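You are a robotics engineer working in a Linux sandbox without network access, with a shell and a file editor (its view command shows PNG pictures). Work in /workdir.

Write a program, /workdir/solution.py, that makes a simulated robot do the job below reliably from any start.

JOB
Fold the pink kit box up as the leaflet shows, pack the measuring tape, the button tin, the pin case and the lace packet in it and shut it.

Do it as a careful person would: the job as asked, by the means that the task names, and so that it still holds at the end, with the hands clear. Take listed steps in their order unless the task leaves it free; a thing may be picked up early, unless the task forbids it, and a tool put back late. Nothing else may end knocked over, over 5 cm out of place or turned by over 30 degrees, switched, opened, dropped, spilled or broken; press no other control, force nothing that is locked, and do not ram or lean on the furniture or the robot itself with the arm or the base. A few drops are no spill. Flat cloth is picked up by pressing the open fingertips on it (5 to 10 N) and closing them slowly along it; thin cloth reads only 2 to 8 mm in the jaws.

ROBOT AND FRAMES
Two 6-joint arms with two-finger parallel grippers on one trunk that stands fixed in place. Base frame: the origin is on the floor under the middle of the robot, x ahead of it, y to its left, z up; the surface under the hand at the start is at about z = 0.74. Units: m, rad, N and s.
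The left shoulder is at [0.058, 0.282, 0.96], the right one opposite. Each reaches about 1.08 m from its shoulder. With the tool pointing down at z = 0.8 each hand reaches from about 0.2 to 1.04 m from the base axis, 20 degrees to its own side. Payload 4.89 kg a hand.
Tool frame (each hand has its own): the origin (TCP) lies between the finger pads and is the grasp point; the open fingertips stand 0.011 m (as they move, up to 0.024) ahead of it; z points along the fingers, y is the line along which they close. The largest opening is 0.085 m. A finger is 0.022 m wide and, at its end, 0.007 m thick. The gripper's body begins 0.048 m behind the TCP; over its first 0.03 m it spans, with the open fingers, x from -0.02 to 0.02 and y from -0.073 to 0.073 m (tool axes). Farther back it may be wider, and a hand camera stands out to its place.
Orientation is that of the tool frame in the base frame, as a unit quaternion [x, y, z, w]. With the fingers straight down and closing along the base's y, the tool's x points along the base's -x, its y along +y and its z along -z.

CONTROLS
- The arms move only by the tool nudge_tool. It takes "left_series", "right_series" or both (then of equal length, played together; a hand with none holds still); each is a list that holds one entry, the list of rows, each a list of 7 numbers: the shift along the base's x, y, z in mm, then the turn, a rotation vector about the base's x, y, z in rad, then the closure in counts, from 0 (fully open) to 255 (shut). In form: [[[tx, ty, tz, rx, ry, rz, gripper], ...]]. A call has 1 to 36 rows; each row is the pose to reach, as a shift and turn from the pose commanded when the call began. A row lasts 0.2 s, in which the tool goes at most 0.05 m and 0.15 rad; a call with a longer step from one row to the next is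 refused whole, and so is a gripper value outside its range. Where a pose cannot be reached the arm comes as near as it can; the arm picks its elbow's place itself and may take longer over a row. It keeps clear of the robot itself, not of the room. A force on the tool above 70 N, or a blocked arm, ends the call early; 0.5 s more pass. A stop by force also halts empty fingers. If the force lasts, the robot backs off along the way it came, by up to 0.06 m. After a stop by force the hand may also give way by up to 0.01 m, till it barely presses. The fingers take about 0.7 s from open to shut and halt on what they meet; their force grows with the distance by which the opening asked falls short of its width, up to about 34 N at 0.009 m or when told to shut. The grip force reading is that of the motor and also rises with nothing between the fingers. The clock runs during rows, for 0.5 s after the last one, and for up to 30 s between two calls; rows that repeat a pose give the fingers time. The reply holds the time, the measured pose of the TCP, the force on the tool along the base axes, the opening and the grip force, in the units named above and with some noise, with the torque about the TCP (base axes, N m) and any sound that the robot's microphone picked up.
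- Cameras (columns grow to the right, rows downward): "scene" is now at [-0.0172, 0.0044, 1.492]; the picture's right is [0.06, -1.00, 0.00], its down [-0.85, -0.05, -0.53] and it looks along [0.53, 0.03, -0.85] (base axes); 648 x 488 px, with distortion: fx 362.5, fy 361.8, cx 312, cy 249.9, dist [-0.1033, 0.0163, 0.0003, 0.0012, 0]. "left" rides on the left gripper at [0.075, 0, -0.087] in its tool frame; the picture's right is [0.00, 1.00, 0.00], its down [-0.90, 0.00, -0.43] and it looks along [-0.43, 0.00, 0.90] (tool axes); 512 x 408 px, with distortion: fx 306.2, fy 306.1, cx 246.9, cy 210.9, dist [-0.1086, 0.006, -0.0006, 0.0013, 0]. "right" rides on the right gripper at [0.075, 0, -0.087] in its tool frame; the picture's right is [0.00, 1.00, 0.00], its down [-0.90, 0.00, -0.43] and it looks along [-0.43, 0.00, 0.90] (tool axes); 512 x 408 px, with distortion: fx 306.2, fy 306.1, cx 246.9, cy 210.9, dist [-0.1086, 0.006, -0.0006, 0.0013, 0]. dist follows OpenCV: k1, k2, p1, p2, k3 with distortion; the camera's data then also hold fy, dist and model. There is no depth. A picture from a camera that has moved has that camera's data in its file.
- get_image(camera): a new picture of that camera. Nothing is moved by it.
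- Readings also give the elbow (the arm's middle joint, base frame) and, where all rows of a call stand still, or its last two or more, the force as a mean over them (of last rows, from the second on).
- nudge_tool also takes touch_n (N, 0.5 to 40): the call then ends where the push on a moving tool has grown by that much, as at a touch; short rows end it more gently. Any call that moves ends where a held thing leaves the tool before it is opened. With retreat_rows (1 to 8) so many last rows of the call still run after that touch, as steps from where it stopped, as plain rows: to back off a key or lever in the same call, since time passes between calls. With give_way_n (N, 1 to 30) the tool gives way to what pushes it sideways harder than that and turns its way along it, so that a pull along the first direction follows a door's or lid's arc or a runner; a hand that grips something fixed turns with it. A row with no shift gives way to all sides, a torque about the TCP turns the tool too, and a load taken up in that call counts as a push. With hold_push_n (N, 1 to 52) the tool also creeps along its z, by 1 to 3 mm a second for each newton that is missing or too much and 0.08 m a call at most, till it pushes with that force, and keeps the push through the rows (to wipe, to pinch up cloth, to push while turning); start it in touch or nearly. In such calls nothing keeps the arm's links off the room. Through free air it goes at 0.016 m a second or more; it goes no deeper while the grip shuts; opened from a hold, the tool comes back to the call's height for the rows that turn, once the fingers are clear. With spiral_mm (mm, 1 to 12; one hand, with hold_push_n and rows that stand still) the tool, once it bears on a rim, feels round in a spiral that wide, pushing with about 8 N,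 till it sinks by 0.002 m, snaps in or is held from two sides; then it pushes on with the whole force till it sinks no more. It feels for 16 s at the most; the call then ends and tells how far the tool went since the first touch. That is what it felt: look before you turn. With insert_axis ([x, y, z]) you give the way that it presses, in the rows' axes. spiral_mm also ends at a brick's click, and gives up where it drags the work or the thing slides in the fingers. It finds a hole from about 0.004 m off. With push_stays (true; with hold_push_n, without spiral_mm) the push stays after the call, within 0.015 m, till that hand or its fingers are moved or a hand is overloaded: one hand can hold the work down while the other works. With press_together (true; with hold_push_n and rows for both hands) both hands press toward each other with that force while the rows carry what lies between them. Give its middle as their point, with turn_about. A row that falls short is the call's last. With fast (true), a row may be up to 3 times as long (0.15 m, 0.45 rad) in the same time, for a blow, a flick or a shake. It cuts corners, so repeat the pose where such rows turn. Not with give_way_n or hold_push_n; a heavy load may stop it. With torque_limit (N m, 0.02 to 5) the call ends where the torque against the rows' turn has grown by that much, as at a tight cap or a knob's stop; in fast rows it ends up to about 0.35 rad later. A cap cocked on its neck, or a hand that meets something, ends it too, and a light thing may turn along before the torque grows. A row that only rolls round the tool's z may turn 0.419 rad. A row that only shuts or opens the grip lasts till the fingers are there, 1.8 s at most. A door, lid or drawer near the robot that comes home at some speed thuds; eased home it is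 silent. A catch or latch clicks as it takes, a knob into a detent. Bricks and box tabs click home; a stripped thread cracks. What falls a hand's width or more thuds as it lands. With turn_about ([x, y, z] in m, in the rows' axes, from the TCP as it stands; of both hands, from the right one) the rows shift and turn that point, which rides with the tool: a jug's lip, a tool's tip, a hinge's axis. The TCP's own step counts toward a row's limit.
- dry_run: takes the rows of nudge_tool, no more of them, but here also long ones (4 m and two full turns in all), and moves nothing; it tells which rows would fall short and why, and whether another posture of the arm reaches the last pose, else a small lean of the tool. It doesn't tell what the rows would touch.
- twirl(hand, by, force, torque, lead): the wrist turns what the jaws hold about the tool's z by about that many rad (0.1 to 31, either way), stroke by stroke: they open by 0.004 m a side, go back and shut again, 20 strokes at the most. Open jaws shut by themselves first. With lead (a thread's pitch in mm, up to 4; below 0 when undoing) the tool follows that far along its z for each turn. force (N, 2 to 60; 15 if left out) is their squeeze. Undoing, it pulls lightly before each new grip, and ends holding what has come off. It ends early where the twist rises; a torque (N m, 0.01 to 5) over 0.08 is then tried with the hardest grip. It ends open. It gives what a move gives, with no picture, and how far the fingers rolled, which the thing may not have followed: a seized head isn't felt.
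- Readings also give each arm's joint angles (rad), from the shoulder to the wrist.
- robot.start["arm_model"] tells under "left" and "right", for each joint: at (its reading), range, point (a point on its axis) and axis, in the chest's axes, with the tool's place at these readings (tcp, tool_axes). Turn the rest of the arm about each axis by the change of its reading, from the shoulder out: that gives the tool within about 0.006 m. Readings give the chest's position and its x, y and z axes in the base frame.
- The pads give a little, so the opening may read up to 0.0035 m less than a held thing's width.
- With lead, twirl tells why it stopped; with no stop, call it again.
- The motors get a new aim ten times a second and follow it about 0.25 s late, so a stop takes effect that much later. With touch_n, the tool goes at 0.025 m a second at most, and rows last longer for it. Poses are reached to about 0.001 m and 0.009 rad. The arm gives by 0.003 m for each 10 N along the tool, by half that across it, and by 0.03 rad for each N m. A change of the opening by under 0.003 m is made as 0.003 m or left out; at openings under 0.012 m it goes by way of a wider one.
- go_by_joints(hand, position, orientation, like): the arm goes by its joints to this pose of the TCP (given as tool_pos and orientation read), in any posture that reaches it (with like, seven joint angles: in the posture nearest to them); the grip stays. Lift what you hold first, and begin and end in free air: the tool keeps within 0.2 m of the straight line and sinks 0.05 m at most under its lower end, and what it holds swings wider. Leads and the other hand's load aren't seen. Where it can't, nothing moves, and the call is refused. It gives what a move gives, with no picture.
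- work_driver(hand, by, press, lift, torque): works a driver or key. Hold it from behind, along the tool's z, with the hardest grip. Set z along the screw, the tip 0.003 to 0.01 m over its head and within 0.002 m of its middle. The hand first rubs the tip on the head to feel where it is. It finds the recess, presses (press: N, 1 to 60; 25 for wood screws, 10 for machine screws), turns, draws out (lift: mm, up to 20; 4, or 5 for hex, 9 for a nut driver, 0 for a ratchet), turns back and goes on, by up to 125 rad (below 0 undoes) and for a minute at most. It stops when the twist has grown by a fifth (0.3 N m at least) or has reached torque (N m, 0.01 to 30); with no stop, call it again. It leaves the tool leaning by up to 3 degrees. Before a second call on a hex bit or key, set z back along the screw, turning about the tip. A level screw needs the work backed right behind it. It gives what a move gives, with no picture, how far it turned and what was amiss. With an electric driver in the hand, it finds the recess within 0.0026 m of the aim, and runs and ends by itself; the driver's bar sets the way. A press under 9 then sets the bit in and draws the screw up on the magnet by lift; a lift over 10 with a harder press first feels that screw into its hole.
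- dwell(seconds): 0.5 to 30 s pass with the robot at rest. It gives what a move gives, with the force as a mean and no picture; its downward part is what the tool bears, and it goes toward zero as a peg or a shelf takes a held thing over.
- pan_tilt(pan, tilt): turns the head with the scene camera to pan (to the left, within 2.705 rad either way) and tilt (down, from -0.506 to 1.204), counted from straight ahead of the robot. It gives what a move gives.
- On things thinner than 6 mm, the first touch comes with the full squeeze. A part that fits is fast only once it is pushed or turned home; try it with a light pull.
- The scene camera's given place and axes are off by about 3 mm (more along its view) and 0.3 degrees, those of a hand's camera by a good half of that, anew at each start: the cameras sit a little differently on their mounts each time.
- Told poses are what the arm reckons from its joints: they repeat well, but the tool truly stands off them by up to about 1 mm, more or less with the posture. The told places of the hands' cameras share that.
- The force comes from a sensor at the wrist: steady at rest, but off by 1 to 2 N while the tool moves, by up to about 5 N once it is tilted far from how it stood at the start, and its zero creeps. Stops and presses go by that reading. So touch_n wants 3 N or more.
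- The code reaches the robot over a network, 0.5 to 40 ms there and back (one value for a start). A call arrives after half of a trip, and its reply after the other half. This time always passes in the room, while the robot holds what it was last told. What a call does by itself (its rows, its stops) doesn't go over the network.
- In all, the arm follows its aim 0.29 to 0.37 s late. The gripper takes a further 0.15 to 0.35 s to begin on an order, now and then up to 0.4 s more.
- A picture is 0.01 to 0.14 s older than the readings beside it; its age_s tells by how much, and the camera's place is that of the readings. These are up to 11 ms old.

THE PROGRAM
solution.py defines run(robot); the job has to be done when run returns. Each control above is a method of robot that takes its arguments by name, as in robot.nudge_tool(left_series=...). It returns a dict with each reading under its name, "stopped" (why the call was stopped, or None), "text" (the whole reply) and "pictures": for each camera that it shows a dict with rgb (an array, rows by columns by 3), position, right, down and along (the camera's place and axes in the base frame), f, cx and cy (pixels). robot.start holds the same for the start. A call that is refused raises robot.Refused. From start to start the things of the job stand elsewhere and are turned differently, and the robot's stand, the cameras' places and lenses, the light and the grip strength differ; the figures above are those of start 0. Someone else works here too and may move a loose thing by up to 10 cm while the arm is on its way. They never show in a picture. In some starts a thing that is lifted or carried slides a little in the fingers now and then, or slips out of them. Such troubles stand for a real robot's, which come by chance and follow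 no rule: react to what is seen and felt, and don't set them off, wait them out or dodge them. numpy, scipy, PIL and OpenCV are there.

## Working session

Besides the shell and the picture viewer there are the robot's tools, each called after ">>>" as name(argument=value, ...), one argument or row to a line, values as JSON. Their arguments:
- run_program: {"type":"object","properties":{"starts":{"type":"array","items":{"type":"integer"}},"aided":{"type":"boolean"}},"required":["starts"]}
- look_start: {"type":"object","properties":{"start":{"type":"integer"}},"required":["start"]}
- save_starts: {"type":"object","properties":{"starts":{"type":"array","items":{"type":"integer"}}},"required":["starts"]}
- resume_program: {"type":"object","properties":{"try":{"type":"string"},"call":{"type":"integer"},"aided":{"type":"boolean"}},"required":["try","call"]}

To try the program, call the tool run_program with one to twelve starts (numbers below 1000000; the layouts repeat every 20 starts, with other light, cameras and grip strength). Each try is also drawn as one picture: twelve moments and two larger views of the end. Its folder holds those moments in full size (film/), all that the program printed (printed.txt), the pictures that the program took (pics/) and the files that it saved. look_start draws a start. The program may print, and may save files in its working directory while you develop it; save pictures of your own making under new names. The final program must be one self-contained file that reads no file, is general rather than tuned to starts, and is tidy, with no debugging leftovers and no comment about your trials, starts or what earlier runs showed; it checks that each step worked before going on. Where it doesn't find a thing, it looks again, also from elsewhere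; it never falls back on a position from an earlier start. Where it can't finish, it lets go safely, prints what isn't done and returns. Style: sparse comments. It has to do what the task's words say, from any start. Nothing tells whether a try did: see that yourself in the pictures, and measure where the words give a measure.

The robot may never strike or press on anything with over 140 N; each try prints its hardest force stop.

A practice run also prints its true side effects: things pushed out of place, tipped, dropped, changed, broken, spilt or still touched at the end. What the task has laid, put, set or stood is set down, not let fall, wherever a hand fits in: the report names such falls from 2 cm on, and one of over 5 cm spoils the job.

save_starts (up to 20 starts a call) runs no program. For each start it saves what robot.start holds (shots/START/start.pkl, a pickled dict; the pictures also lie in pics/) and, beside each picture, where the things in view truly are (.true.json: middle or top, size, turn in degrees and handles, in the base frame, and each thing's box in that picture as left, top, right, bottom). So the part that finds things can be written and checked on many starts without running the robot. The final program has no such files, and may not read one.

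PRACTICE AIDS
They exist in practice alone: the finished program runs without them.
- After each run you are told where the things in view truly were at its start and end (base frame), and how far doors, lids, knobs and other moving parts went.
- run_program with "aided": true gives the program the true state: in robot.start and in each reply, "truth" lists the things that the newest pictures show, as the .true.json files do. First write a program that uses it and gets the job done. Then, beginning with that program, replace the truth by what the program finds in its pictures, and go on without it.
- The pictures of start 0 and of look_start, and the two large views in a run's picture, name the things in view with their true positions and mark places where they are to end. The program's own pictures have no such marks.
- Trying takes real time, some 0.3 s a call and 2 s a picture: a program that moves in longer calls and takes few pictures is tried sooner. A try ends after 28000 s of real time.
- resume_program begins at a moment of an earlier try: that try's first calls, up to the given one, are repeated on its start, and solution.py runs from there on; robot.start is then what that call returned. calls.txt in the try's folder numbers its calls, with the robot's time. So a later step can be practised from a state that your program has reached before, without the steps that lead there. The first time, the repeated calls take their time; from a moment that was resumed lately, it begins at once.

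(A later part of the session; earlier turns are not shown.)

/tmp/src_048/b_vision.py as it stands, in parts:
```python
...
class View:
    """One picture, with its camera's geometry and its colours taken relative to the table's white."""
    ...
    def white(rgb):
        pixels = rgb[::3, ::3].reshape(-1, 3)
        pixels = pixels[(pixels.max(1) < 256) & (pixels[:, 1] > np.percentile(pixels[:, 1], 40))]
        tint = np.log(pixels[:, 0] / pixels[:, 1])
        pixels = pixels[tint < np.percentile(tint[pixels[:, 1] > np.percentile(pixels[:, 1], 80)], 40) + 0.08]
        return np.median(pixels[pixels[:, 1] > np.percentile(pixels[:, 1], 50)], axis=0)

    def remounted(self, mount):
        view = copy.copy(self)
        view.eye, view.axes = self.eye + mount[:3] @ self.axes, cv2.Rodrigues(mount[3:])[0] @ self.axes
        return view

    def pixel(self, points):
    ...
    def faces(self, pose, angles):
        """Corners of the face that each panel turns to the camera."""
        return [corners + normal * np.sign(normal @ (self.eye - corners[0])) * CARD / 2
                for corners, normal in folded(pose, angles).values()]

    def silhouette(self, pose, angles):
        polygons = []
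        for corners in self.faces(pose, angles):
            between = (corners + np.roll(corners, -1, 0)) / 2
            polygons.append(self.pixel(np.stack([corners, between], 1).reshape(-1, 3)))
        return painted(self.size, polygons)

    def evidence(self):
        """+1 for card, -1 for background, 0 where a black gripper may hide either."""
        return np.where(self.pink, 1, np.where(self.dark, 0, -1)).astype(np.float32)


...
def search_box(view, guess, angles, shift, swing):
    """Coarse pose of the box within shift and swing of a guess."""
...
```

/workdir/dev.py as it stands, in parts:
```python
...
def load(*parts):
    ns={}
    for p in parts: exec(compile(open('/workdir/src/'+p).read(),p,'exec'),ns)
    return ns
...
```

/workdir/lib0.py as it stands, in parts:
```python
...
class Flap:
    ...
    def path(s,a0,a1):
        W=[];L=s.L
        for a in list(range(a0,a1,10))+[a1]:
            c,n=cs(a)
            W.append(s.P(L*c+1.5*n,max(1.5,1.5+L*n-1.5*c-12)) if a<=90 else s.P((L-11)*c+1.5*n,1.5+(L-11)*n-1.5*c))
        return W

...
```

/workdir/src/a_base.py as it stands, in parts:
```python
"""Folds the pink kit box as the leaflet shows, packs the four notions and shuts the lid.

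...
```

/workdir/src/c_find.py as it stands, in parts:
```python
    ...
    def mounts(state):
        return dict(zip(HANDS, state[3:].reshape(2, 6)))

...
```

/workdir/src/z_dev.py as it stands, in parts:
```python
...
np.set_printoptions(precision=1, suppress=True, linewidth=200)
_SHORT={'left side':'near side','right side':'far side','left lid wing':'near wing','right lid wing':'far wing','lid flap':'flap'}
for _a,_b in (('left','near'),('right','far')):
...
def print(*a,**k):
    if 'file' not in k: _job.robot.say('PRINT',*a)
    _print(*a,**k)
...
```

```bash
cd /workdir && cat src/b_vision.py src/c_find.py src/e_plan.py
```

```text
# ---------------------------------------------------------------- seeing

class View:
    """One picture, with its camera's geometry and its colours taken relative to the table's white."""

    def __init__(self, picture):
        self.eye = np.array(picture["position"]) * 1000 - TABLE
        self.axes = np.array([picture["right"], picture["down"], picture["along"]], float)
        self.focal = np.array([picture["f"], picture.get("fy", picture["f"])], float)
        self.centre = np.array([picture["cx"], picture["cy"]], float)
        self.dist = np.array(picture.get("dist", np.zeros(5)), float)
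        rgb = cv2.GaussianBlur(picture["rgb"].astype(np.float32), (0, 0), 0.7) + 4
        self.size = rgb.shape[:2]
        self.rgb = rgb / self.white(rgb)
        red, green, blue = np.moveaxis(self.rgb, -1, 0)
        self.bright = self.rgb.max(-1)
        self.red, self.blue = np.log(red / green), np.log(blue / green)
        self.grey = (abs(self.red) < 0.13) & (abs(self.blue) < 0.16)
        self.dark = self.bright < 0.3
        self.pink = (self.red > 0.17) & (self.red < 0.85) & (self.blue > 0.25 * self.red - 0.12) & ~self.dark

    @staticmethod
    def white(rgb):
        pixels = rgb[::3, ::3].reshape(-1, 3)
        pixels = pixels[(pixels.max(1) < 256) & (pixels[:, 1] > np.percentile(pixels[:, 1], 40))]
        tint = np.log(pixels[:, 0] / pixels[:, 1])
        pixels = pixels[tint < np.percentile(tint[pixels[:, 1] > np.percentile(pixels[:, 1], 80)], 40) + 0.08]
        return np.median(pixels[pixels[:, 1] > np.percentile(pixels[:, 1], 50)], axis=0)

    def remounted(self, mount):
        view = copy.copy(self)
        view.eye, view.axes = self.eye + mount[:3] @ self.axes, cv2.Rodrigues(mount[3:])[0] @ self.axes
        return view

    def pixel(self, points):
        local = (np.asarray(points, float) - self.eye) @ self.axes.T
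        x, y = np.moveaxis(local[..., :2] / np.maximum(local[..., 2:], 1.0), -1, 0)
        k1, k2, p1, p2, k3 = self.dist
        r2 = np.minimum(x * x + y * y, 2.2)
        gain = 1 + k1 * r2 + k2 * r2 ** 2 + k3 * r2 ** 3
        bent = [x * gain + 2 * p1 * x * y + p2 * (r2 + 2 * x * x), y * gain + p1 * (r2 + 2 * y * y) + 2 * p2 * x * y]
        return np.clip(np.stack(bent, -1) * self.focal + self.centre, -3000, 3000)

    def point(self, pixels, height):
        """Where the rays of these pixels reach a height."""
        matrix = np.array([[self.focal[0], 0, self.centre[0]], [0, self.focal[1], self.centre[1]], [0, 0, 1]])
        flat = cv2.undistortPoints(np.asarray(pixels, float).reshape(-1, 1, 2), matrix, self.dist)[:, 0]
        rays = np.c_[flat, np.ones(len(flat))] @ self.axes
        return self.eye + rays * ((height - self.eye[2]) / rays[:, 2:])

    @staticmethod
    def sample(layer, pixels):
        return cv2.remap(layer.astype(np.float32), pixels.astype(np.float32), None, cv2.INTER_LINEAR)

    def overhead(self, layer, centre, reach, cell, height):
        """A layer as seen from straight above: rows run along x, columns along y. Returns it and its corner."""
        corner = np.asarray(centre[:2], float) - reach
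        steps = np.arange(0, 2 * reach + cell / 2, cell)
        x, y = np.meshgrid(corner[0] + steps, corner[1] + steps, indexing="ij")
        return self.sample(layer, self.pixel(np.stack([x, y, np.full_like(x, height)], -1))), corner

    def faces(self, pose, angles):
        """Corners of the face that each panel turns to the camera."""
        return [corners + normal * np.sign(normal @ (self.eye - corners[0])) * CARD / 2
                for corners, normal in folded(pose, angles).values()]

    def silhouette(self, pose, angles):
        polygons = []
        for corners in self.faces(pose, angles):
            between = (corners + np.roll(corners, -1, 0)) / 2
            polygons.append(self.pixel(np.stack([corners, between], 1).reshape(-1, 3)))
        return painted(self.size, polygons)

    def evidence(self):
        """+1 for card, -1 for background, 0 where a black gripper may hide either."""
        return np.where(self.pink, 1, np.where(self.dark, 0, -1)).astype(np.float32)


def painted(size, polygons):
    mask = np.zeros(size, np.uint8)
    for polygon in polygons:
        cv2.fillPoly(mask, [np.round(polygon * 16).astype(np.int32)], 1, shift=4)
    return mask


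def best_match(layer, corner, cell, yaws, template):
    """Pose and score of the best place for template(yaw), a square array centred on the thing."""
    best = (-np.inf, None)
    for yaw in yaws:
        stamp = template(yaw)
        _, score, _, (column, row) = cv2.minMaxLoc(cv2.matchTemplate(layer, stamp, cv2.TM_CCORR))
        if score > best[0]:
            best = score, np.array([*(corner + cell * (np.array([row, column]) + len(stamp) // 2)), yaw])
    return best[1], best[0]


def stamp_of(polygons, reach, cell):
    half = int(reach / cell)
    return painted((2 * half + 1,) * 2, [p[:, ::-1] / cell + half for p in polygons]).astype(np.float32)


def search_box(view, guess, angles, shift, swing):
    """Coarse pose of the box within shift and swing of a guess."""
    cell, reach = 4, 352

    def template(yaw):
        shadows = [(view.eye + (c - view.eye) * view.eye[2] / (view.eye[2] - c[:, 2:]))[:, :2] - guess[:2]
                   for c in view.faces([*guess[:2], yaw], angles)]
        return stamp_of(shadows, reach, cell)

    layer, corner = view.overhead(view.evidence(), guess, reach + shift, cell, 0)
    return best_match(layer, corner, cell, guess[2] + np.arange(-swing, swing + 1, 2.0), template)[0]


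def search_angle(view, pose, angles, name):
    """Coarse angle of one crease; where the picture can't tell, the expected one."""
    evidence, trials = view.evidence(), angles[name] + np.arange(-120, 61, 4.0)
    trials = trials[trials > -4]
    scores = [(evidence * view.silhouette(pose, {**angles, name: a})).sum() - 2 * abs(a - angles[name]) for a in trials]
    return trials[np.argmax(scores)]


def outline_edges(view, pose, angles, span):
    """Samples of the box's outline: their weights on the panels' corners, normals and measured pixels."""
    faces = view.faces(pose, angles)
    corners, weights, along, first = np.vstack(faces), [], [], 0
    for face in faces:
        for i in range(len(face)):
            a, b = first + i, first + (i + 1) % len(face)
            count = int(np.linalg.norm(corners[b] - corners[a]) / 6)
            for share in (np.arange(count) + 0.5) / max(count, 1):
                weights.append(np.zeros(len(corners)))
                weights[-1][[a, b]] = 1 - share, share
                along.append(unit(corners[b] - corners[a]))
        first += len(face)
    weights = np.array(weights)
    pixels = view.pixel(weights @ corners)
    tangents = view.pixel(weights @ corners + along) - pixels
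    normals = tangents[:, ::-1] * [1, -1] / (np.linalg.norm(tangents, axis=1, keepdims=True) + 1e-9)
    mask = view.silhouette(pose, angles)
    sides = view.sample(mask, pixels[:, None] + normals[:, None] * np.array([-3.5, -2, 2, 3.5])[:, None])
    drop = sides[:, :2].mean(1) - sides[:, 2:].mean(1)
    keep = (abs(drop) > 0.9) & np.all((pixels > 8) & (pixels < np.array(view.size[::-1]) - 8), axis=1)
    if not keep.any():
        return weights[keep], normals[keep], pixels[keep]
    weights, pixels, normals = weights[keep], pixels[keep], normals[keep] * np.sign(drop[keep, None])

    steps = np.arange(-span - 3, span + 3.1, 0.5)
    line = pixels[:, None] + normals[:, None] * steps[:, None]
    tint, pink, dark = (view.sample(x, line) for x in (view.rgb[..., 0] - view.rgb[..., 1], view.pink, view.dark))
    valid = (pink[:, :-12] > 0.9) & (pink[:, 12:] < 0.1) & (dark[:, 12:] < 0.1)
    slope = np.maximum(tint[:, :-1] - tint[:, 1:], 0) ** 2
    middle = np.argmax(valid * (tint[:, 4:-8] - tint[:, 8:-4]) / (1 + (steps[6:-6] / span) ** 2), axis=1)
    window = middle[:, None] + np.arange(2, 10)
    mass = np.take_along_axis(slope, window, 1) + 1e-12
    offset = (mass * (steps[window] + 0.25)).sum(1) / mass.sum(1)
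    found = valid.any(1)
    return weights[found], normals[found], (pixels + normals * offset[:, None])[found]


def fit_box(view, pose, angles, slack):
    """Fits pose and the creases in slack (name: how far it may be off) to the outline in the picture.

    Returns pose, angles and the number of outline samples that agree, 6 mm of outline each.
    """
    names = list(slack)
    prior = np.array([*pose, *(angles[name] for name in names)], float)
    spread = np.array([10, 10, 4, *slack.values()], float)
    state, agreeing = prior.copy(), 0

    def unpack(values):
        return values[:3], {**angles, **dict(zip(names, values[3:]))}

    for span, scale in ((9, 4), (6, 2), (4, 1), (3, 0.7)):
        weights, normals, seen = outline_edges(view, *unpack(state), span)
        if len(seen) < 10:
            return pose, angles, 0

        def misses(values):
            return ((view.pixel(weights @ np.vstack(view.faces(*unpack(values)))) - seen) * normals).sum(1)

        miss = misses(state)
        jacobian = np.stack([(misses(state + 0.05 * e) - miss) / 0.05 for e in np.eye(len(state))], 1)
        step = np.zeros(len(state))
        for _ in range(6):
            trust = 1 / (1 + ((miss + jacobian @ step) / scale) ** 2) ** 2 / 2
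            normal = jacobian.T @ (trust[:, None] * jacobian) + np.diag(spread ** -2)
            step = -np.linalg.solve(normal, jacobian.T @ (trust * miss) + (state - prior) / spread ** 2)
        state, agreeing = state + step, int((abs(miss + jacobian @ step) < 1.2).sum())
    return (*unpack(state), agreeing)


def calibrate(views, pose):
    """Corrections (shift, rotation; camera axes) to each hand camera's mount, from views of the flat blank."""
    edges = []
    for _, view in views:
        own, _, agreeing = fit_box(view, pose, {}, {})
        if agreeing < 60 or np.linalg.norm(own[:2] - pose[:2]) > 12:
            return None
        edges.append(outline_edges(view, own, {}, 3))
    spread = np.array([20, 20, 5] + [2, 2, 3, 0.003, 0.003, 0.003] * 2)

    def mounts(state):
        return dict(zip(HANDS, state[3:].reshape(2, 6)))

    def misses(state):
        rows = [state / spread]
        for (hand, view), (weights, normals, seen) in zip(views, edges):
            corrected = view.remounted(mounts(state)[hand])
            pixels = corrected.pixel(weights @ np.vstack(view.faces(pose + state[:3], {})))
            rows.append(np.arctan(((pixels - seen) * normals).sum(1)) / 2)
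        return np.concatenate(rows)

    state = least_squares(misses, np.zeros(15), x_scale=spread).x
    return mounts(state) if np.all(abs(state) < 4 * spread) else None


def find_leaflet(view):
    """Pose of the leaflet's foot, from the two large drawings in its lowest row."""
    mask = cv2.morphologyEx((view.pink & (view.red > 0.25)).astype(np.uint8), cv2.MORPH_CLOSE, np.ones((3, 3)))
    _, _, stats, centres = cv2.connectedComponentsWithStats(mask)
    points = view.point(centres[1:], 37.5)
    areas = stats[1:, 4] * (np.linalg.norm(points - view.eye, axis=1) / view.focal[0]) ** 2
    drawings = points[(areas > 3000) & (areas < 7000) & (points[:, 0] > 450), :2]
    pairs = [(a, b) for a in drawings for b in drawings
             if abs(np.linalg.norm(a - b) - 203) < 16 and a[1] - b[1] > 150]
    if not pairs:
        return None
    a, b = min(pairs, key=lambda pair: pair[0][0] + pair[1][0])
    yaw = np.degrees(np.arctan2(b[0] - a[0], a[1] - b[1])) + 0.8
    return np.array([*placed([*(a + b) / 2, yaw], [(-35, 0)])[0], yaw])


def find_tray(view):
    cell, reach = 4, 192
    slate = view.grey * np.clip((view.blue - view.red - 0.02) / 0.06, 0, 1)
    shade = view.grey * np.clip(-np.log(view.bright), 0, 0.7) / 0.4
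    layer, corner = view.overhead(slate + shade, (520, -150), 420, cell, 8)

    def template(yaw):
        inner, outer = (stamp_of([placed([0, 0, yaw], rectangle(320 + m, 130 + m))], reach, cell) for m in (0, 32))
        return inner / inner.sum() - (outer - inner) / (outer - inner).sum()

    pose, score = best_match(layer, corner, cell, np.arange(-90, 90, 2.0), template)
    return pose if score > 0.5 else None


def find_table_edge(view):
    """Pose of a point on the table's near edge, its x pointing onto the table."""
    layer, corner = view.overhead(np.clip(view.bright, 0.45, 0.75), (300, 0), 400, 4, 0)
    rise = np.roll(layer, -3, 0) - np.roll(layer, 1, 0)
    columns = np.arange(25, 176)
    lines = [(row, yaw) for row in range(50, 150) for yaw in np.arange(-20, 20.1, 0.5)]
    scores = [rise[np.round(row - (columns - 100) * np.tan(np.radians(yaw))).astype(int), columns].mean()
              for row, yaw in lines]
    row, yaw = lines[np.argmax(scores)]
    return np.array([corner[0] + 4 * (row + 1), 0, yaw]) if max(scores) > 0.12 else None


Item = namedtuple("Item", "name width length height round spot colour")
Lie = namedtuple("Lie", "pose height top normal yaw width")
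ITEMS = (
    Item("measuring tape", 50, 50, 17, True, (35, 39), lambda v: (v.blue < -0.33) & (v.red > 0.03) & (v.red < -v.blue)),
    Item("button tin", 48, 48, 20, True, (-35, 42), lambda v: np.clip((v.blue - v.red - 0.2) / 0.3, 0, 1)),
    Item("pin case", 40, 62, 18, False, (36, -28),
         lambda v: (v.red > 0.5) & (v.red - 2 * v.blue > 0.65) & (v.blue > -0.45)),
    Item("lace packet", 42, 72, 17, False, (-36, -25), lambda v: (v.red < -0.18) & (v.blue < -0.1)),
)


def item_outline(item, margin=0):
    if item.round:
        return (item.width / 2 + margin) * np.transpose(cos_sin(np.arange(0, 360, 15)))
    return rectangle(item.width + 2 * margin, item.length + 2 * margin)


def find_item(view, item, guess, shift, least=0.45):
    """Pose (x runs across its width) of an item that lies flat within shift of a guess, or None."""
    top, colour = item.height + CARD, item.colour(view)
    pose, ringed = np.array([*guess[:2], 0.0]), item.name == "button tin"

    def template(yaw):
        lean = (view.eye[:2] - pose[:2]) * item.height / (view.eye[2] - CARD)
        shapes = [placed([0, 0, yaw], item_outline(item, margin)) for margin in (0, 9)]
        hulls = [np.vstack([shape, shape + lean]) for shape in shapes]
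        inner, outer = (stamp_of([hull[ConvexHull(hull).vertices]], 76, cell) for hull in hulls)
        band = outer - inner
        if ringed:
            inner -= stamp_of([item_outline(item, -3)], 76, cell)
        return inner / inner.sum() - 1.5 * band / band.sum()

    for cell, reach, swing, step in ((3, 3 * int(shift / 3) + 78, 90, 10), (1, 90, 10, 2)):
        layer, corner = view.overhead(colour, pose, reach, cell, top)
        yaws = [0] if item.round else pose[2] + np.arange(-swing, swing + 1, step)
        pose, score = best_match(layer, corner, cell, yaws, template)
    return pose if score > least / (1 + ringed) else None


def item_pixels(view, item, near):
    """Pixels of the largest patch of an item's colour around a point."""
    circle = near + 75 * np.c_[np.transpose(cos_sin(np.arange(0, 360, 30))), np.zeros(12)]
    mask = (item.colour(view) > 0.5) * painted(view.size, [view.pixel(circle)])
    if item.name == "button tin":
        _, patches = cv2.connectedComponents(cv2.dilate(mask, np.ones((9, 9))))
    else:
        _, patches = cv2.connectedComponents(cv2.morphologyEx(mask, cv2.MORPH_OPEN, np.ones((3, 3))))
    patches = patches * mask
    sizes = np.bincount(patches.ravel(), minlength=2)[1:]
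    return np.argwhere(patches == sizes.argmax() + 1)[:, ::-1] if sizes.max() > 120 else None


def fit_item(views, item, guess):
    """How an item lies, flat or not, from its outlines in several pictures; None if they don't fit it.

    Yaw and width are those of its most level axis, along which it can be gripped when it is tilted.
    """
    near, ways = np.array([*guess[:2], 15]), np.array(cos_sin(np.arange(0, 360, 10)))
    patches = [item_pixels(view, item, near) for view in views]
    if any(patch is None for patch in patches):
        return None
    seen = np.concatenate([(patch @ ways).max(0) for patch in patches])
    corners = np.array([(*point, z * item.height / 2) for point in item_outline(item) for z in (-1, 1)])

    def misses(state):
        axes = cv2.Rodrigues(state[3:] / 30)[0]
        points = state[:3] + corners @ axes.T
        reaches = np.concatenate([(view.pixel(points) @ ways).max(0) for view in views])
        return np.r_[reaches - seen - 1, 20 * axes[:2, 2], [min(points[:, 2].min(), 0)] * 8]

    starts = [turn("z", guess[2] + yaw) * turn(axis, tilt) for yaw in (0, 60, 120)
              for axis in "xy" for tilt in ((-50, 0, 50, 90) if axis == "x" else (-50, 50, 90))]
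    fit = min((least_squares(misses, np.r_[near, 30 * start.as_rotvec()], loss="soft_l1", max_nfev=25)
               for start in starts), key=lambda fit: fit.cost)
    if np.median(abs(fit.fun)) > 2.5:
        return None
    centre, axes = fit.x[:3], cv2.Rodrigues(fit.x[3:] / 30)[0]
    across, along, normal = axes.T
    if item.round:
        across = np.cross(normal, UP)
    level, width = across, item.width
    if abs(across[2]) > abs(along[2]) + 0.2:
        level, width = along, item.length
    yaw = np.degrees(np.arctan2(level[1], level[0]))
    return Lie(np.array([*centre[:2], yaw + 90 * (width > item.width)]), centre[2],
               centre[2] + (corners @ axes[2]).max(), normal * np.copysign(1, normal[2]), yaw, width)


# ---------------------------------------------------------------- finding room

# What a step asks of the box's place, as points of the box frame: (point, distance) to keep from the
# left arm's foot, points that a hand must reach before the trunk, points to be free, points on the table.
Need = namedtuple("Need", "aloof ahead free borne")
LEFT_FOOT = np.array([60.0, 420.0])


def side_need(hand, x):
    y = 28 if hand == "left" else -28
    aloof = [((157 * x, y), 285)] if hand == "left" else [((157 * x, y), 265), ((0, 195), 298)]
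    return Need(aloof, [(157 * x, y)], [(169 * x, y - 30), (169 * x, y + 30)], [(100 * x, y)])


def wing_need(x):
    return Need([((146 * x, 230), 285), ((30 * x, 230), 285)], [(146 * x, 230)],
                [(157 * x, 200), (157 * x, 260)], [(100 * x, 200), (100 * x, 260)])


NEEDS = {
    "near side": side_need("left", -1),
    "far side": side_need("left", 1),
    "back ears": Need([((-124, 110), 285), ((-95, 130), 280)], [(-124, 110)], [(140, 110)], [(-91, 80)]),
    "front": Need([((0, 165), 298)], [(-124, -110), (-130, 15)],
                  [(-30, -211), (30, -211), (140, -110), (-140, -110)], [(-91, -81), (0, -182)]),
    "near wing": wing_need(-1),
    "far wing": wing_need(1),
    "flap": Need([((0, 341), 285)], [(0, 341)], [(-30, 352), (30, 352)], [(-60, 300)]),
    "lid": Need([((0, 380), 305), ((0, 250), 290)], [(-130, 0)],
                [(30, 352), (-25, -155), (25, -155)], [(-91, -81), (-91, 81)]),
}


def distance_to(pose, size, points):
    beyond = abs(relative(pose, points)) - np.array(size) / 2
    return np.linalg.norm(np.maximum(beyond, 0), axis=-1) + np.minimum(beyond.max(-1), 0)


def distance_to_item(item, pose, points):
    if item.round:
        return np.linalg.norm(points - pose[:2], axis=-1) - item.width / 2
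    return distance_to(pose, (item.width, item.length), points)


def reachable(yaw):
    """Of the two yaws of a closing line, the one that suits the right wrist."""
    return wrapped(yaw + 30, 180) - 30


def finger_marks(opening):
    """Points round the two fingertips, closing along x."""
    return np.array([(x * (opening / 2 + depth), y) for x in (-1, 1) for depth in (0, 9) for y in (-11, 0, 11)])


class Room:
    """What stands around the box, and where the box can lie for a step."""

    def __init__(self, leaflet, tray, edge):
        self.leaflet, self.tray, self.edge = leaflet, tray, edge
        self.items, self.homes, self.packed = {}, {}, set()

    def clearance(self, points):
        easel = np.array([*placed(self.leaflet, [(100, 0)])[0], self.leaflet[2]])
        gaps = [distance_to(easel, (200, 430), points), distance_to(self.tray, (320, 130), points)]
        gaps += [distance_to_item(item, pose, points) for item, pose in self.items.items() if item not in self.packed]
        return np.min(gaps, axis=(0, -1))

    def margin(self, poses, need):
        points, distances = zip(*need.aloof)
        return np.min([(np.linalg.norm(placed(poses, points) - LEFT_FOOT, axis=-1) - distances).min(-1),
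                       placed(poses, need.ahead)[..., 0].min(-1) - 215,
                       self.clearance(placed(poses, need.free)) - 7,
                       relative(self.edge, placed(poses, need.borne))[..., 0].min(-1) - 5,
                       560 - placed(poses, need.free)[..., 1].max(-1)], axis=0)

    def place_for(self, pose, angles, needs):
        """The way (a list of poses) to a place that suits the first need and as many as can be of the next."""
        corners = np.vstack([corners for corners, _ in folded(np.zeros(3), angles).values()])[:, :2]
        hull = corners[ConvexHull(corners).vertices]
        rim = np.vstack([np.linspace(a, b, int(np.linalg.norm(b - a) / 12) + 2)
                         for a, b in zip(hull, np.roll(hull, 1, 0))])
        grid = np.stack(np.meshgrid(np.arange(330, 600, 6.0), np.arange(-20, 240, 6.0), np.arange(-30, 31, 3.0)), -1)
        grid = grid.reshape(-1, 3)
        grid = grid[(self.margin(grid, needs[0]) > 1) & (placed(grid, [(0, 323)])[:, 0, 1] < 510)]
        gaps = self.clearance(placed(grid, rim))
        grid, gaps = grid[gaps > 10], gaps[gaps > 10]
        margins = np.minimum.accumulate([self.margin(grid, need) for need in needs])
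        score = (np.where(margins > 1, 20 + np.minimum(margins, 15), 0).sum(0) + np.minimum(gaps, 30) / 2
                 - np.linalg.norm(grid[:, :2] - pose[:2], axis=1) / 25 - abs(grid[:, 2]) / 5)
        least = min(8, self.clearance(placed(pose, rim)) - 1)
        for goal in grid[np.argsort(-score)[:400]]:
            for via in ((pose + goal) / 2, [goal[0], *pose[1:]], [*goal[:2], pose[2]], [pose[0], *goal[1:]]):
                way = np.vstack([np.linspace(pose, via, 6)[1:], np.linspace(via, goal, 6)[1:]])
                if self.clearance(placed(way, rim)).min() >= least:
                    return way
        return None

    def gap_to_others(self, item, points):
        gaps = [distance_to_item(other, pose, points).min(-1) for other, pose in self.items.items() if other != item]
        return np.min([np.full(points.shape[:-2], 50.0), *gaps], axis=0)

    def grasp_for(self, item, box):
        """Yaw of the closing line, width between the fingers and their clearance, for the best grasp."""
        pose = self.items[item]
        if item.round:
            options = [(box[2] + extra, item.width) for extra in range(-90, 90, 15)]
        else:
            options = [(pose[2], item.width), (pose[2] + 90, item.length)]
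        rated = []
        for yaw, width in options:
            yaw = reachable(yaw)
            marks = placed([*pose[:2], yaw], finger_marks(min(width + 14, WIDEST)))
            gap = min(self.gap_to_others(item, marks), abs(distance_to(box, (180, 152), marks)).min() - 8)
            rated.append((min(gap, 8) - abs(yaw - box[2]) / 40 - 6 * (width > item.width), yaw, width, gap))
        return max(rated)[1:]

    def spot_for(self, item, box, width):
        """A free spot on the box's floor (box frame) as near as can be to the item's own."""
        length = item.width + item.length - width
        outline = item_outline(item) if item.round else rectangle(width, length)
        outline = np.vstack([outline, (outline + np.roll(outline, 1, 0)) / 2, [(0, 0)], finger_marks(width + 8)])
        reach = 61 - width / 2
        spots = np.stack(np.meshgrid(np.arange(-reach, reach + 1, 2), np.arange(length / 2 - 63, 71 - length / 2)), -1)
        spots = spots.reshape(-1, 2)
        gaps = self.gap_to_others(item, placed(box, spots[:, None] + outline))
        return spots[np.argmax(10 * np.minimum(gaps, 5) - np.linalg.norm(spots - item.spot, axis=1))]
```

```bash
cd /workdir && ls runs/063_start75 | head -50; grep -n "" runs/063_start75/dev.txt | tail -45
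```

```text
calls.txt
dev.txt
film
film.png
moves.txt
p012.pkl
p015.pkl
p018.pkl
p031.pkl
p043.pkl
p051.pkl
p054.pkl
p062.pkl
p065.pkl
p068.pkl
p080.pkl
p101.pkl
p104.pkl
p107.pkl
p119.pkl
p131.pkl
p134.pkl
p137.pkl
p139.pkl
p142.pkl
p145.pkl
p149.pkl
p151.pkl
p154.pkl
p157.pkl
p161.pkl
p163.pkl
p166.pkl
p169.pkl
p173.pkl
p175.pkl
p178.pkl
p181.pkl
p185.pkl
p188.pkl
p191.pkl
pics
printed.txt
solution.py
state_back_ears.pkl
state_far_wing.pkl
state_first_side.pkl
state_flap.pkl
state_front_ears.pkl
state_front_wall.pkl
11:51 106 == front ears real 144
12:54 114 see True 249 [516.3  91.5 -26.3] [-0.7 -0.5 -0.3]
13:62 129 see True 246 [516.2 111.6  -0.1] [-0.8 -0.4 -0.1]
14:65 135 see True 152 [516.7 111.9  -0.1] [-0.3 -0.1 -0.1]
15:68 139 see True 174 [516.9 111.5  -0.1] [-0.1 -0.5 -0.1]
16:80 168 see True 157 [517.4 112.2  -0.1] [ 0.4  0.2 -0.1] nfe*=89/85 ffe*=84/85
17:80 168 == front wall real 224
18:92 198 ! ['stopped in row 5 (right hand): the held thing left the tool; the commanded pose is now the measured one']
19:95 207 ! ['stopped in row 5 (right hand): the held thing left the tool; the commanded pose is now the measured one']
20:97 211 ! ['heard: click, click']
21:101 218 see True 131 [518.1 109.   -0.4] [ 0.1 -0.  -0.4] ffe=83/90 fw*=89/89
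22:101 218 == near wing real 299
23:104 226 see True 92 [515.7 109.7  -0.6] [-2.3 -1.3 -0.6]
24:107 230 see True 158 [517.5 110.9  -0.2] [-0.5 -0.1 -0.2]
25:119 256 see True 110 [516.  110.3  -1. ] [-2.  -0.7  0. ] nwg*=103/96
26:119 256 == far wing real 357
27:131 281 see True 156 [518.8 111.3   0. ] [-0.2 -0.7  0. ] fbe=80/85 fwg*=97/96
28:131 281 == flap real 393
29:134 288 see True 70 [517.   74.6   0.5] [ -1.  -36.4   0.5] fbe=80/85 nwg=102/96
30:134 288 PRINT flap: the box isn't where it was
31:137 294 see True 199 [517.3 110.2   0. ] [-0.7 -0.8  0. ]
32:139 296 see True 197 [517.3 110.2  -0.1] [-0.7 -0.8 -0.1]
33:142 302 see True 96 [518.1 109.8  -0.1] [ 0.1 -1.2 -0.1]
34:145 306 see True 42 [520.6  43.9  -0.3] [  2.6 -67.1  -0.3]
35:145 306 PRINT flap: the box isn't where it was
36:149 315 see True 194 [519.1 110.1  -0.1] [ 1.1 -0.9 -0.1]
37:151 317 see True 190 [519.3 110.5  -0.1] [ 1.3 -0.5 -0.1]
38:154 322 see True 104 [519.1 110.8   0.1] [ 1.1 -0.2  0.1]
39:157 326 see True 75 [518.   75.    0.7] [ -0.  -36.    0.7] nwg=102/96
40:157 326 PRINT flap: the box isn't where it was
41:161 335 see True 199 [517.2 109.8   0.1] [-0.8 -1.2  0.1]
42:163 336 see True 204 [516.9 109.8   0. ] [-1.1 -1.2  0. ]
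43:166 343 see True 107 [518.4 110.3   0. ] [ 0.4 -0.7  0. ]
44:169 346 see True 82 [516.9  75.    0.5] [ -1.1 -36.    0.5] nwg=101/96
45:169 346 PRINT flap: the box isn't where it was
46:173 355 see True 193 [517.3 109.8   0.1] [-0.7 -1.2  0.1] nbe=80/86
47:175 356 see True 211 [517.2 109.7   0.1] [-0.8 -1.3  0.1] nbe=80/86
48:178 362 see True 107 [517.6 110.   -0.1] [-0.4 -1.  -0.1] nbe=80/86
49:181 365 see True 88 [517.1  98.6   0.4] [ -0.9 -12.4   0.4] nbe=80/86 nwg=101/96
50:181 365 PRINT flap: the box isn't where it was
51:185 373 see True 199 [517.7 110.1  -0. ] [-0.3 -0.9 -0. ] nbe=80/86
52:188 378 see True 106 [517.7 110.4  -0.1] [-0.3 -0.6 -0.1] nbe=80/86
53:191 382 see True 77 [517.   74.8   0.4] [ -1.  -36.2   0.4] nbe=80/86 nwg=101/96
54:191 382 PRINT flap: the box isn't where it was
55:191 382 PRINT Stopped: flap keeps going wrong. Not done: flap, raise lid, measuring tape, button tin, pin case, lace packet, shut lid.
```

View /workdir/runs/063_start75/film.png

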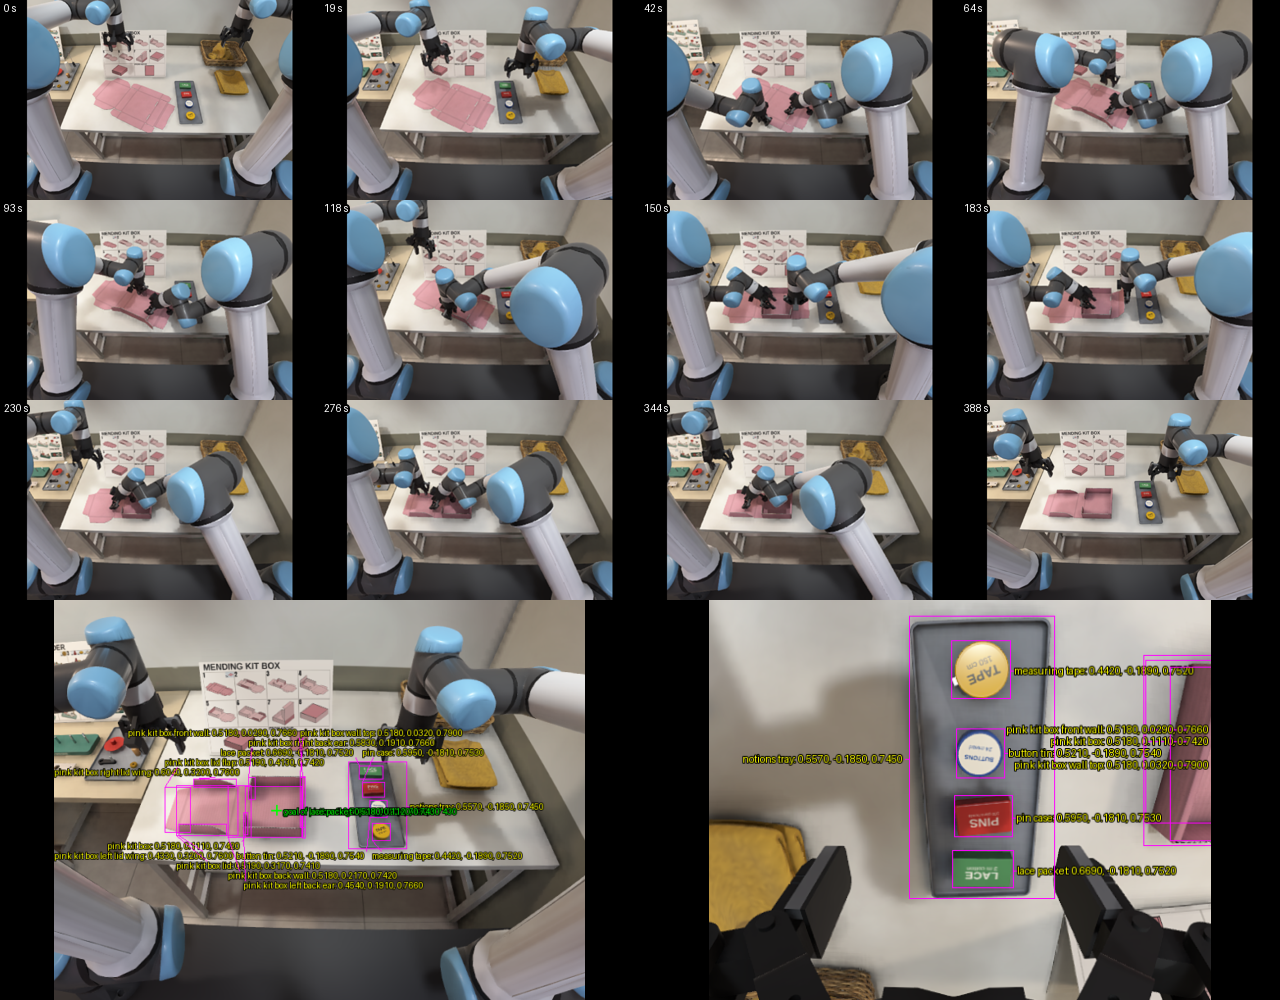

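```bash
cd /workdir && cat > t14.py <<'EOF'
import pickle,sys,numpy as np,cv2
exec(''.join(open(f'src/{n}.py').read() for n in ('a_base','b_vision','c_find','d_arms','e_plan')))
d=sys.argv[1]; out=[]
for n in sys.argv[2:]:
    pic,T=pickle.load(open(f'{d}/v{n}.pkl','rb')); pose,ang,slack,uns,mounts=pickle.load(open(f'{d}/p{n}.pkl','rb'))
    v=View(pic).remounted(mounts['left'])
    a=pic['rgb'][...,::-1].copy()
    for c in v.faces(pose,ang): cv2.polylines(a,[np.round(v.pixel(c)).astype(np.int32)],True,(0,255,0),1)
    e=((v.evidence()+1)*127).astype(np.uint8)
    out.append(np.vstack([a,cv2.cvtColor(e,cv2.COLOR_GRAY2BGR)]))
    print(n,pose,search_box(v,pose,ang,128,30))
cv2.imwrite('pics/t14.png',np.hstack(out))
EOF
python t14.py runs/063_start75 134 142 145
```

```text
134 [5.18833063e+02 1.11283777e+02 1.96489662e-02] [5.18833063e+02 7.12837772e+01 1.96489662e-02]
142 [ 5.17271708e+02  1.10165696e+02 -1.19085026e-01] [ 5.17271708e+02  1.02165696e+02 -1.19085026e-01]
145 [ 5.18114828e+02  1.09778228e+02 -6.65185985e-02] [ 5.18114828e+02  3.37782282e+01 -6.65185985e-02]
```

View /workdir/pics/t14.png

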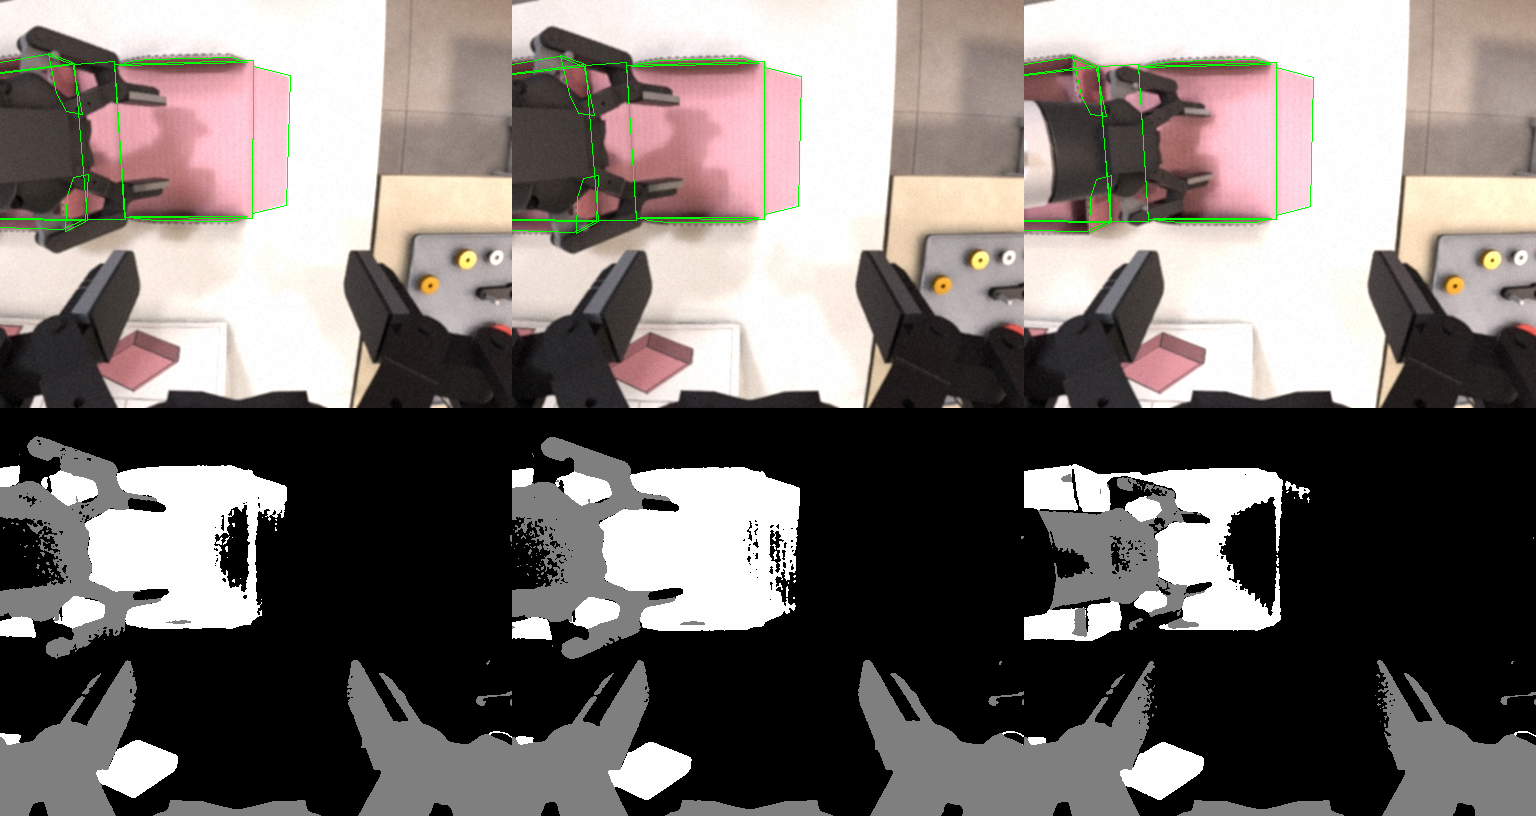

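```bash
cd /workdir && cat > t15.py <<'EOF'
import pickle,sys,numpy as np,cv2,glob,os
np.set_printoptions(precision=2,suppress=True,linewidth=200)
exec(''.join(open(f'src/{n}.py').read() for n in ('a_base','b_vision','c_find','d_arms','e_plan')))
pic,T=pickle.load(open('runs/063_start75/v145.pkl','rb')); v=View(pic)
for x,y in ((270,130),(270,190),(240,130),(200,80),(330,130),(330,30),(100,260),(250,280),(430,210),(450,130),(20,130),(20,200),(185,110)):
    print((x,y),pic['rgb'][y-2:y+3,x-2:x+3].mean((0,1)),v.rgb[y,x],'red %.2f blue %.2f'%(v.red[y,x],v.blue[y,x]))
rgb = cv2.GaussianBlur(pic["rgb"].astype(np.float32), (0, 0), 0.7) + 4
print(View.white(rgb))
print(len(glob.glob('runs/*/v*.pkl')),len(glob.glob('runs/*/p*.pkl')))
print(sorted({os.path.dirname(f) for f in glob.glob('runs/*/p[0-9]*.pkl')}))
EOF
python t15.py; nproc; ls shots | wc -l; ls shots
```

```text
(270, 130) [253.6  213.56 226.28] [1.06 0.96 1.05] red 0.10 blue 0.09
(270, 190) [253.68 213.88 227.44] [1.05 0.94 1.04] red 0.11 blue 0.10
(240, 130) [254.12 213.6  228.28] [1.06 0.95 1.05] red 0.11 blue 0.11
(200, 80) [220.32 153.8  161.92] [0.92 0.69 0.75] red 0.29 blue 0.09
(330, 130) [254.6  254.64 254.28] [1.06 1.13 1.17] red -0.07 blue 0.03
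(330, 30) [254.04 254.36 254.56] [1.06 1.13 1.18] red -0.07 blue 0.04
(100, 260) [250.84 239.2  229.48] [1.06 1.08 1.08] red -0.02 blue -0.01
(250, 280) [253.32 253.84 253.64] [1.06 1.13 1.17] red -0.06 blue 0.04
(430, 210) [253.68 238.08 205.16] [1.06 1.06 0.96] red -0.00 blue -0.11
(450, 130) [155.88 142.   134.08] [0.66 0.65 0.63] red 0.02 blue -0.03
(20, 130) [232.32 214.56 212.92] [1.01 1.   1.04] red 0.01 blue 0.03
(20, 200) [197.68 180.36 174.76] [0.83 0.81 0.82] red 0.02 blue 0.01
(185, 110) [205.44 158.68 164.88] [0.86 0.71 0.76] red 0.18 blue 0.07
[243.82 228.23 219.98]
2112 1274
['runs/047_start13', 'runs/047_start3', 'runs/048_start0', 'runs/048_start1', 'runs/048_start11', 'runs/048_start13', 'runs/048_start16', 'runs/048_start4', 'runs/048_start7', 'runs/048_start8', 'runs/050_start11', 'runs/051_start11', 'runs/052_start22', 'runs/052_start25', 'runs/052_start26', 'runs/052_start29', 'runs/052_start30', 'runs/052_start32', 'runs/052_start34', 'runs/052_start35', 'runs/052_start37', 'runs/052_start38', 'runs/052_start39', 'runs/053_start29', 'runs/055_start29', 'runs/056_start40', 'runs/056_start41', 'runs/056_start43', 'runs/056_start47', 'runs/056_start48', 'runs/056_start49', 'runs/056_start51', 'runs/056_start53', 'runs/056_start54', 'runs/056_start56', 'runs/062_start54', 'runs/063_start62', 'runs/063_start65', 'runs/063_start66', 'runs/063_start69', 'runs/063_start70', 'runs/063_start72', 'runs/063_start73', 'runs/063_start74', 'runs/063_start75', 'runs/063_start94']
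2
20
0
1
10
11
12
13
14
15
16
17
18
19
2
3
4
5
6
7
8
9
```

```bash
cd /workdir && cat > t16.py <<'EOF'
import pickle,sys,numpy as np,cv2,glob,os
np.set_printoptions(precision=2,suppress=True,linewidth=200)
exec(''.join(open(f'src/{n}.py').read() for n in ('a_base','b_vision','c_find','d_arms','e_plan')))
SH={'left side':'near side','right side':'far side','left lid wing':'near wing','right lid wing':'far wing','lid flap':'flap'}
for a,b in (('left','near'),('right','far')):
    for e in ('front','back'): SH[f'{a} {e} ear']=f'{b} {e} ear'
H=np.zeros((2,2,100,100))
for d in sorted({os.path.dirname(f) for f in glob.glob('runs/*/p[0-9]*.pkl')}):
    rows=[]
    for f in sorted(glob.glob(d+'/p[0-9]*.pkl')):
        pic,T=pickle.load(open(f.replace('/p','/v'),'rb')); pose,ang,slack,uns,mounts=pickle.load(open(f,'rb'))
        if pic['rgb'].shape[0]!=408 or 'pink kit box' not in T: continue
        b=T['pink kit box']; pose=[b['centre'][0]*1000,b['centre'][1]*1000,b['yaw']]
        ang={**ang,**{SH.get(n[13:],n[13:]):t['now'] for n,t in T.items() if 'now' in t and n.startswith('pink')}}
        v=View(pic); s=v.silhouette(pose,ang)
        inn=cv2.erode(s,np.ones((9,9)))>0; out=(cv2.dilate(s,np.ones((61,61)))>0)&~(cv2.dilate(s,np.ones((11,11)))>0)
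        raw=cv2.GaussianBlur(pic['rgb'].astype(np.float32),(0,0),0.7); clip=raw[...,0]>248
        ok=v.bright>0.55
        for i,m in enumerate((inn,out)):
            for j,c in enumerate((~clip,clip)):
                k=m&c&ok; h=np.histogram2d(v.red[k],v.blue[k],100,[[-.2,.6],[-.3,.3]])[0]; H[i,j]=np.maximum(H[i,j],h)
        br=inn&(v.bright>0.85)
        rows.append(((out&clip).sum()/max(1,out.sum()),(inn&clip).sum()/inn.sum(),(br&~v.pink).sum()/inn.sum(),np.percentile(v.red[br&(v.red>.06)],10) if (br&(v.red>.06)).sum()>500 else 1,*View.white(raw+4)))
    r=np.array(rows)
    if len(r): print(d,len(r),'clip out %.2f in %.2f missed %.2f'%tuple(r[:,:3].max(0)),'min red %.2f'%r[:,3].min(),'white',np.median(r[:,4:],0).round())
img=np.hstack([np.dstack([np.zeros((100,100)),np.log1p(H[1,j]),np.log1p(H[0,j])]) for j in (0,1)])
img=cv2.resize((img/img.max()*255).astype(np.uint8),None,fx=6,fy=6,interpolation=cv2.INTER_NEAREST)
for r in (0,.1,.17,.3): cv2.line(img,(0,int((r+.2)/.8*600)),(1200,int((r+.2)/.8*600)),(255,255,255),1)
for b in (-.1,0,.1):
    for o in (0,600): cv2.line(img,(o+int((b+.3)/.6*600),0),(o+int((b+.3)/.6*600),600),(255,255,255),1)
cv2.imwrite('pics/t16.png',img)
EOF
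python t16.py
```

```text
runs/047_start13 29 clip out 0.25 in 0.00 missed 0.05 min red 0.26 white [216. 204. 183.]
runs/047_start3 26 clip out 0.00 in 0.00 missed 0.03 min red 0.25 white [146. 143. 140.]
runs/048_start0 27 clip out 0.01 in 0.00 missed 0.05 min red 0.23 white [210. 205. 204.]
runs/048_start1 30 clip out 0.00 in 0.00 missed 0.05 min red 0.26 white [188. 180. 171.]
runs/048_start11 28 clip out 0.00 in 0.00 missed 0.04 min red 0.27 white [170. 159. 148.]
runs/048_start13 32 clip out 0.09 in 0.00 missed 0.05 min red 0.26 white [216. 204. 184.]
runs/048_start16 25 clip out 0.00 in 0.00 missed 0.04 min red 0.27 white [186. 181. 174.]
runs/048_start4 30 clip out 0.00 in 0.00 missed 0.05 min red 0.28 white [163. 156. 149.]
runs/048_start7 26 clip out 0.00 in 0.00 missed 0.05 min red 0.29 white [164. 154. 149.]
runs/048_start8 29 clip out 0.00 in 0.00 missed 0.04 min red 0.25 white [174. 167. 158.]
runs/050_start11 8 clip out 0.00 in 0.00 missed 0.02 min red 0.29 white [186. 177. 166.]
runs/051_start11 11 clip out 0.00 in 0.00 missed 0.02 min red 0.29 white [175. 166. 156.]
runs/052_start22 30 clip out 0.00 in 0.00 missed 0.04 min red 0.24 white [175. 169. 165.]
runs/052_start25 41 clip out 0.00 in 0.00 missed 0.06 min red 0.20 white [195. 199. 195.]
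runs/052_start26 28 clip out 0.00 in 0.00 missed 0.03 min red 0.22 white [186. 176. 164.]
runs/052_start29 36 clip out 0.00 in 0.00 missed 0.04 min red 0.25 white [203. 195. 174.]
runs/052_start30 34 clip out 0.00 in 0.02 missed 0.06 min red 0.26 white [204. 195. 181.]
runs/052_start32 30 clip out 0.00 in 0.00 missed 0.04 min red 0.26 white [165. 161. 157.]
runs/052_start34 17 clip out 0.00 in 0.00 missed 0.05 min red 0.29 white [174. 160. 151.]
runs/052_start35 28 clip out 0.00 in 0.00 missed 0.05 min red 0.23 white [179. 173. 170.]
runs/052_start37 30 clip out 0.00 in 0.00 missed 0.05 min red 0.23 white [208. 194. 181.]
runs/052_start38 31 clip out 0.00 in 0.00 missed 0.04 min red 0.24 white [201. 194. 177.]
runs/052_start39 32 clip out 0.00 in 0.00 missed 0.07 min red 0.28 white [146. 140. 132.]
runs/053_start29 1 clip out 0.00 in 0.00 missed 0.00 min red 0.29 white [185. 173. 155.]
runs/055_start29 4 clip out 0.00 in 0.00 missed 0.00 min red 0.27 white [184. 171. 152.]
runs/056_start40 31 clip out 0.00 in 0.00 missed 0.04 min red 0.25 white [157. 147. 138.]
runs/056_start41 34 clip out 0.00 in 0.00 missed 0.05 min red 0.26 white [185. 172. 157.]
runs/056_start43 30 clip out 0.00 in 0.00 missed 0.03 min red 0.23 white [190. 187. 176.]
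runs/056_start47 30 clip out 0.00 in 0.00 missed 0.04 min red 0.22 white [192. 186. 176.]
runs/056_start48 30 clip out 0.00 in 0.00 missed 0.05 min red 0.23 white [186. 174. 160.]
runs/056_start49 28 clip out 0.00 in 0.00 missed 0.03 min red 0.22 white [191. 185. 168.]
runs/056_start51 30 clip out 0.00 in 0.00 missed 0.04 min red 0.28 white [171. 162. 154.]
runs/056_start53 39 clip out 0.14 in 0.00 missed 0.04 min red 0.26 white [208. 202. 186.]
runs/056_start54 20 clip out 0.00 in 0.00 missed 0.05 min red 0.29 white [179. 164. 146.]
runs/056_start56 31 clip out 0.40 in 0.13 missed 0.04 min red 0.22 white [235. 232. 222.]
runs/062_start54 1 clip out 0.00 in 0.00 missed 0.06 min red 0.31 white [162. 150. 140.]
runs/063_start62 31 clip out 0.00 in 0.00 missed 0.05 min red 0.25 white [178. 165. 153.]
runs/063_start65 40 clip out 0.00 in 0.00 missed 0.07 min red 0.23 white [154. 145. 143.]
runs/063_start66 28 clip out 0.00 in 0.00 missed 0.04 min red 0.23 white [197. 191. 180.]
runs/063_start69 28 clip out 0.00 in 0.00 missed 0.04 min red 0.23 white [176. 178. 168.]
runs/063_start70 34 clip out 0.00 in 0.00 missed 0.05 min red 0.21 white [177. 168. 158.]
runs/063_start72 30 clip out 0.00 in 0.00 missed 0.04 min red 0.25 white [186. 173. 159.]
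runs/063_start73 39 clip out 0.00 in 0.00 missed 0.05 min red 0.25 white [170. 162. 155.]
runs/063_start74 30 clip out 0.00 in 0.00 missed 0.05 min red 0.24 white [201. 192. 180.]
runs/063_start75 36 clip out 0.86 in 0.39 missed 0.23 min red 0.10 white [247. 233. 227.]
runs/063_start94 30 clip out 0.00 in 0.00 missed 0.04 min red 0.23 white [176. 165. 162.]
```

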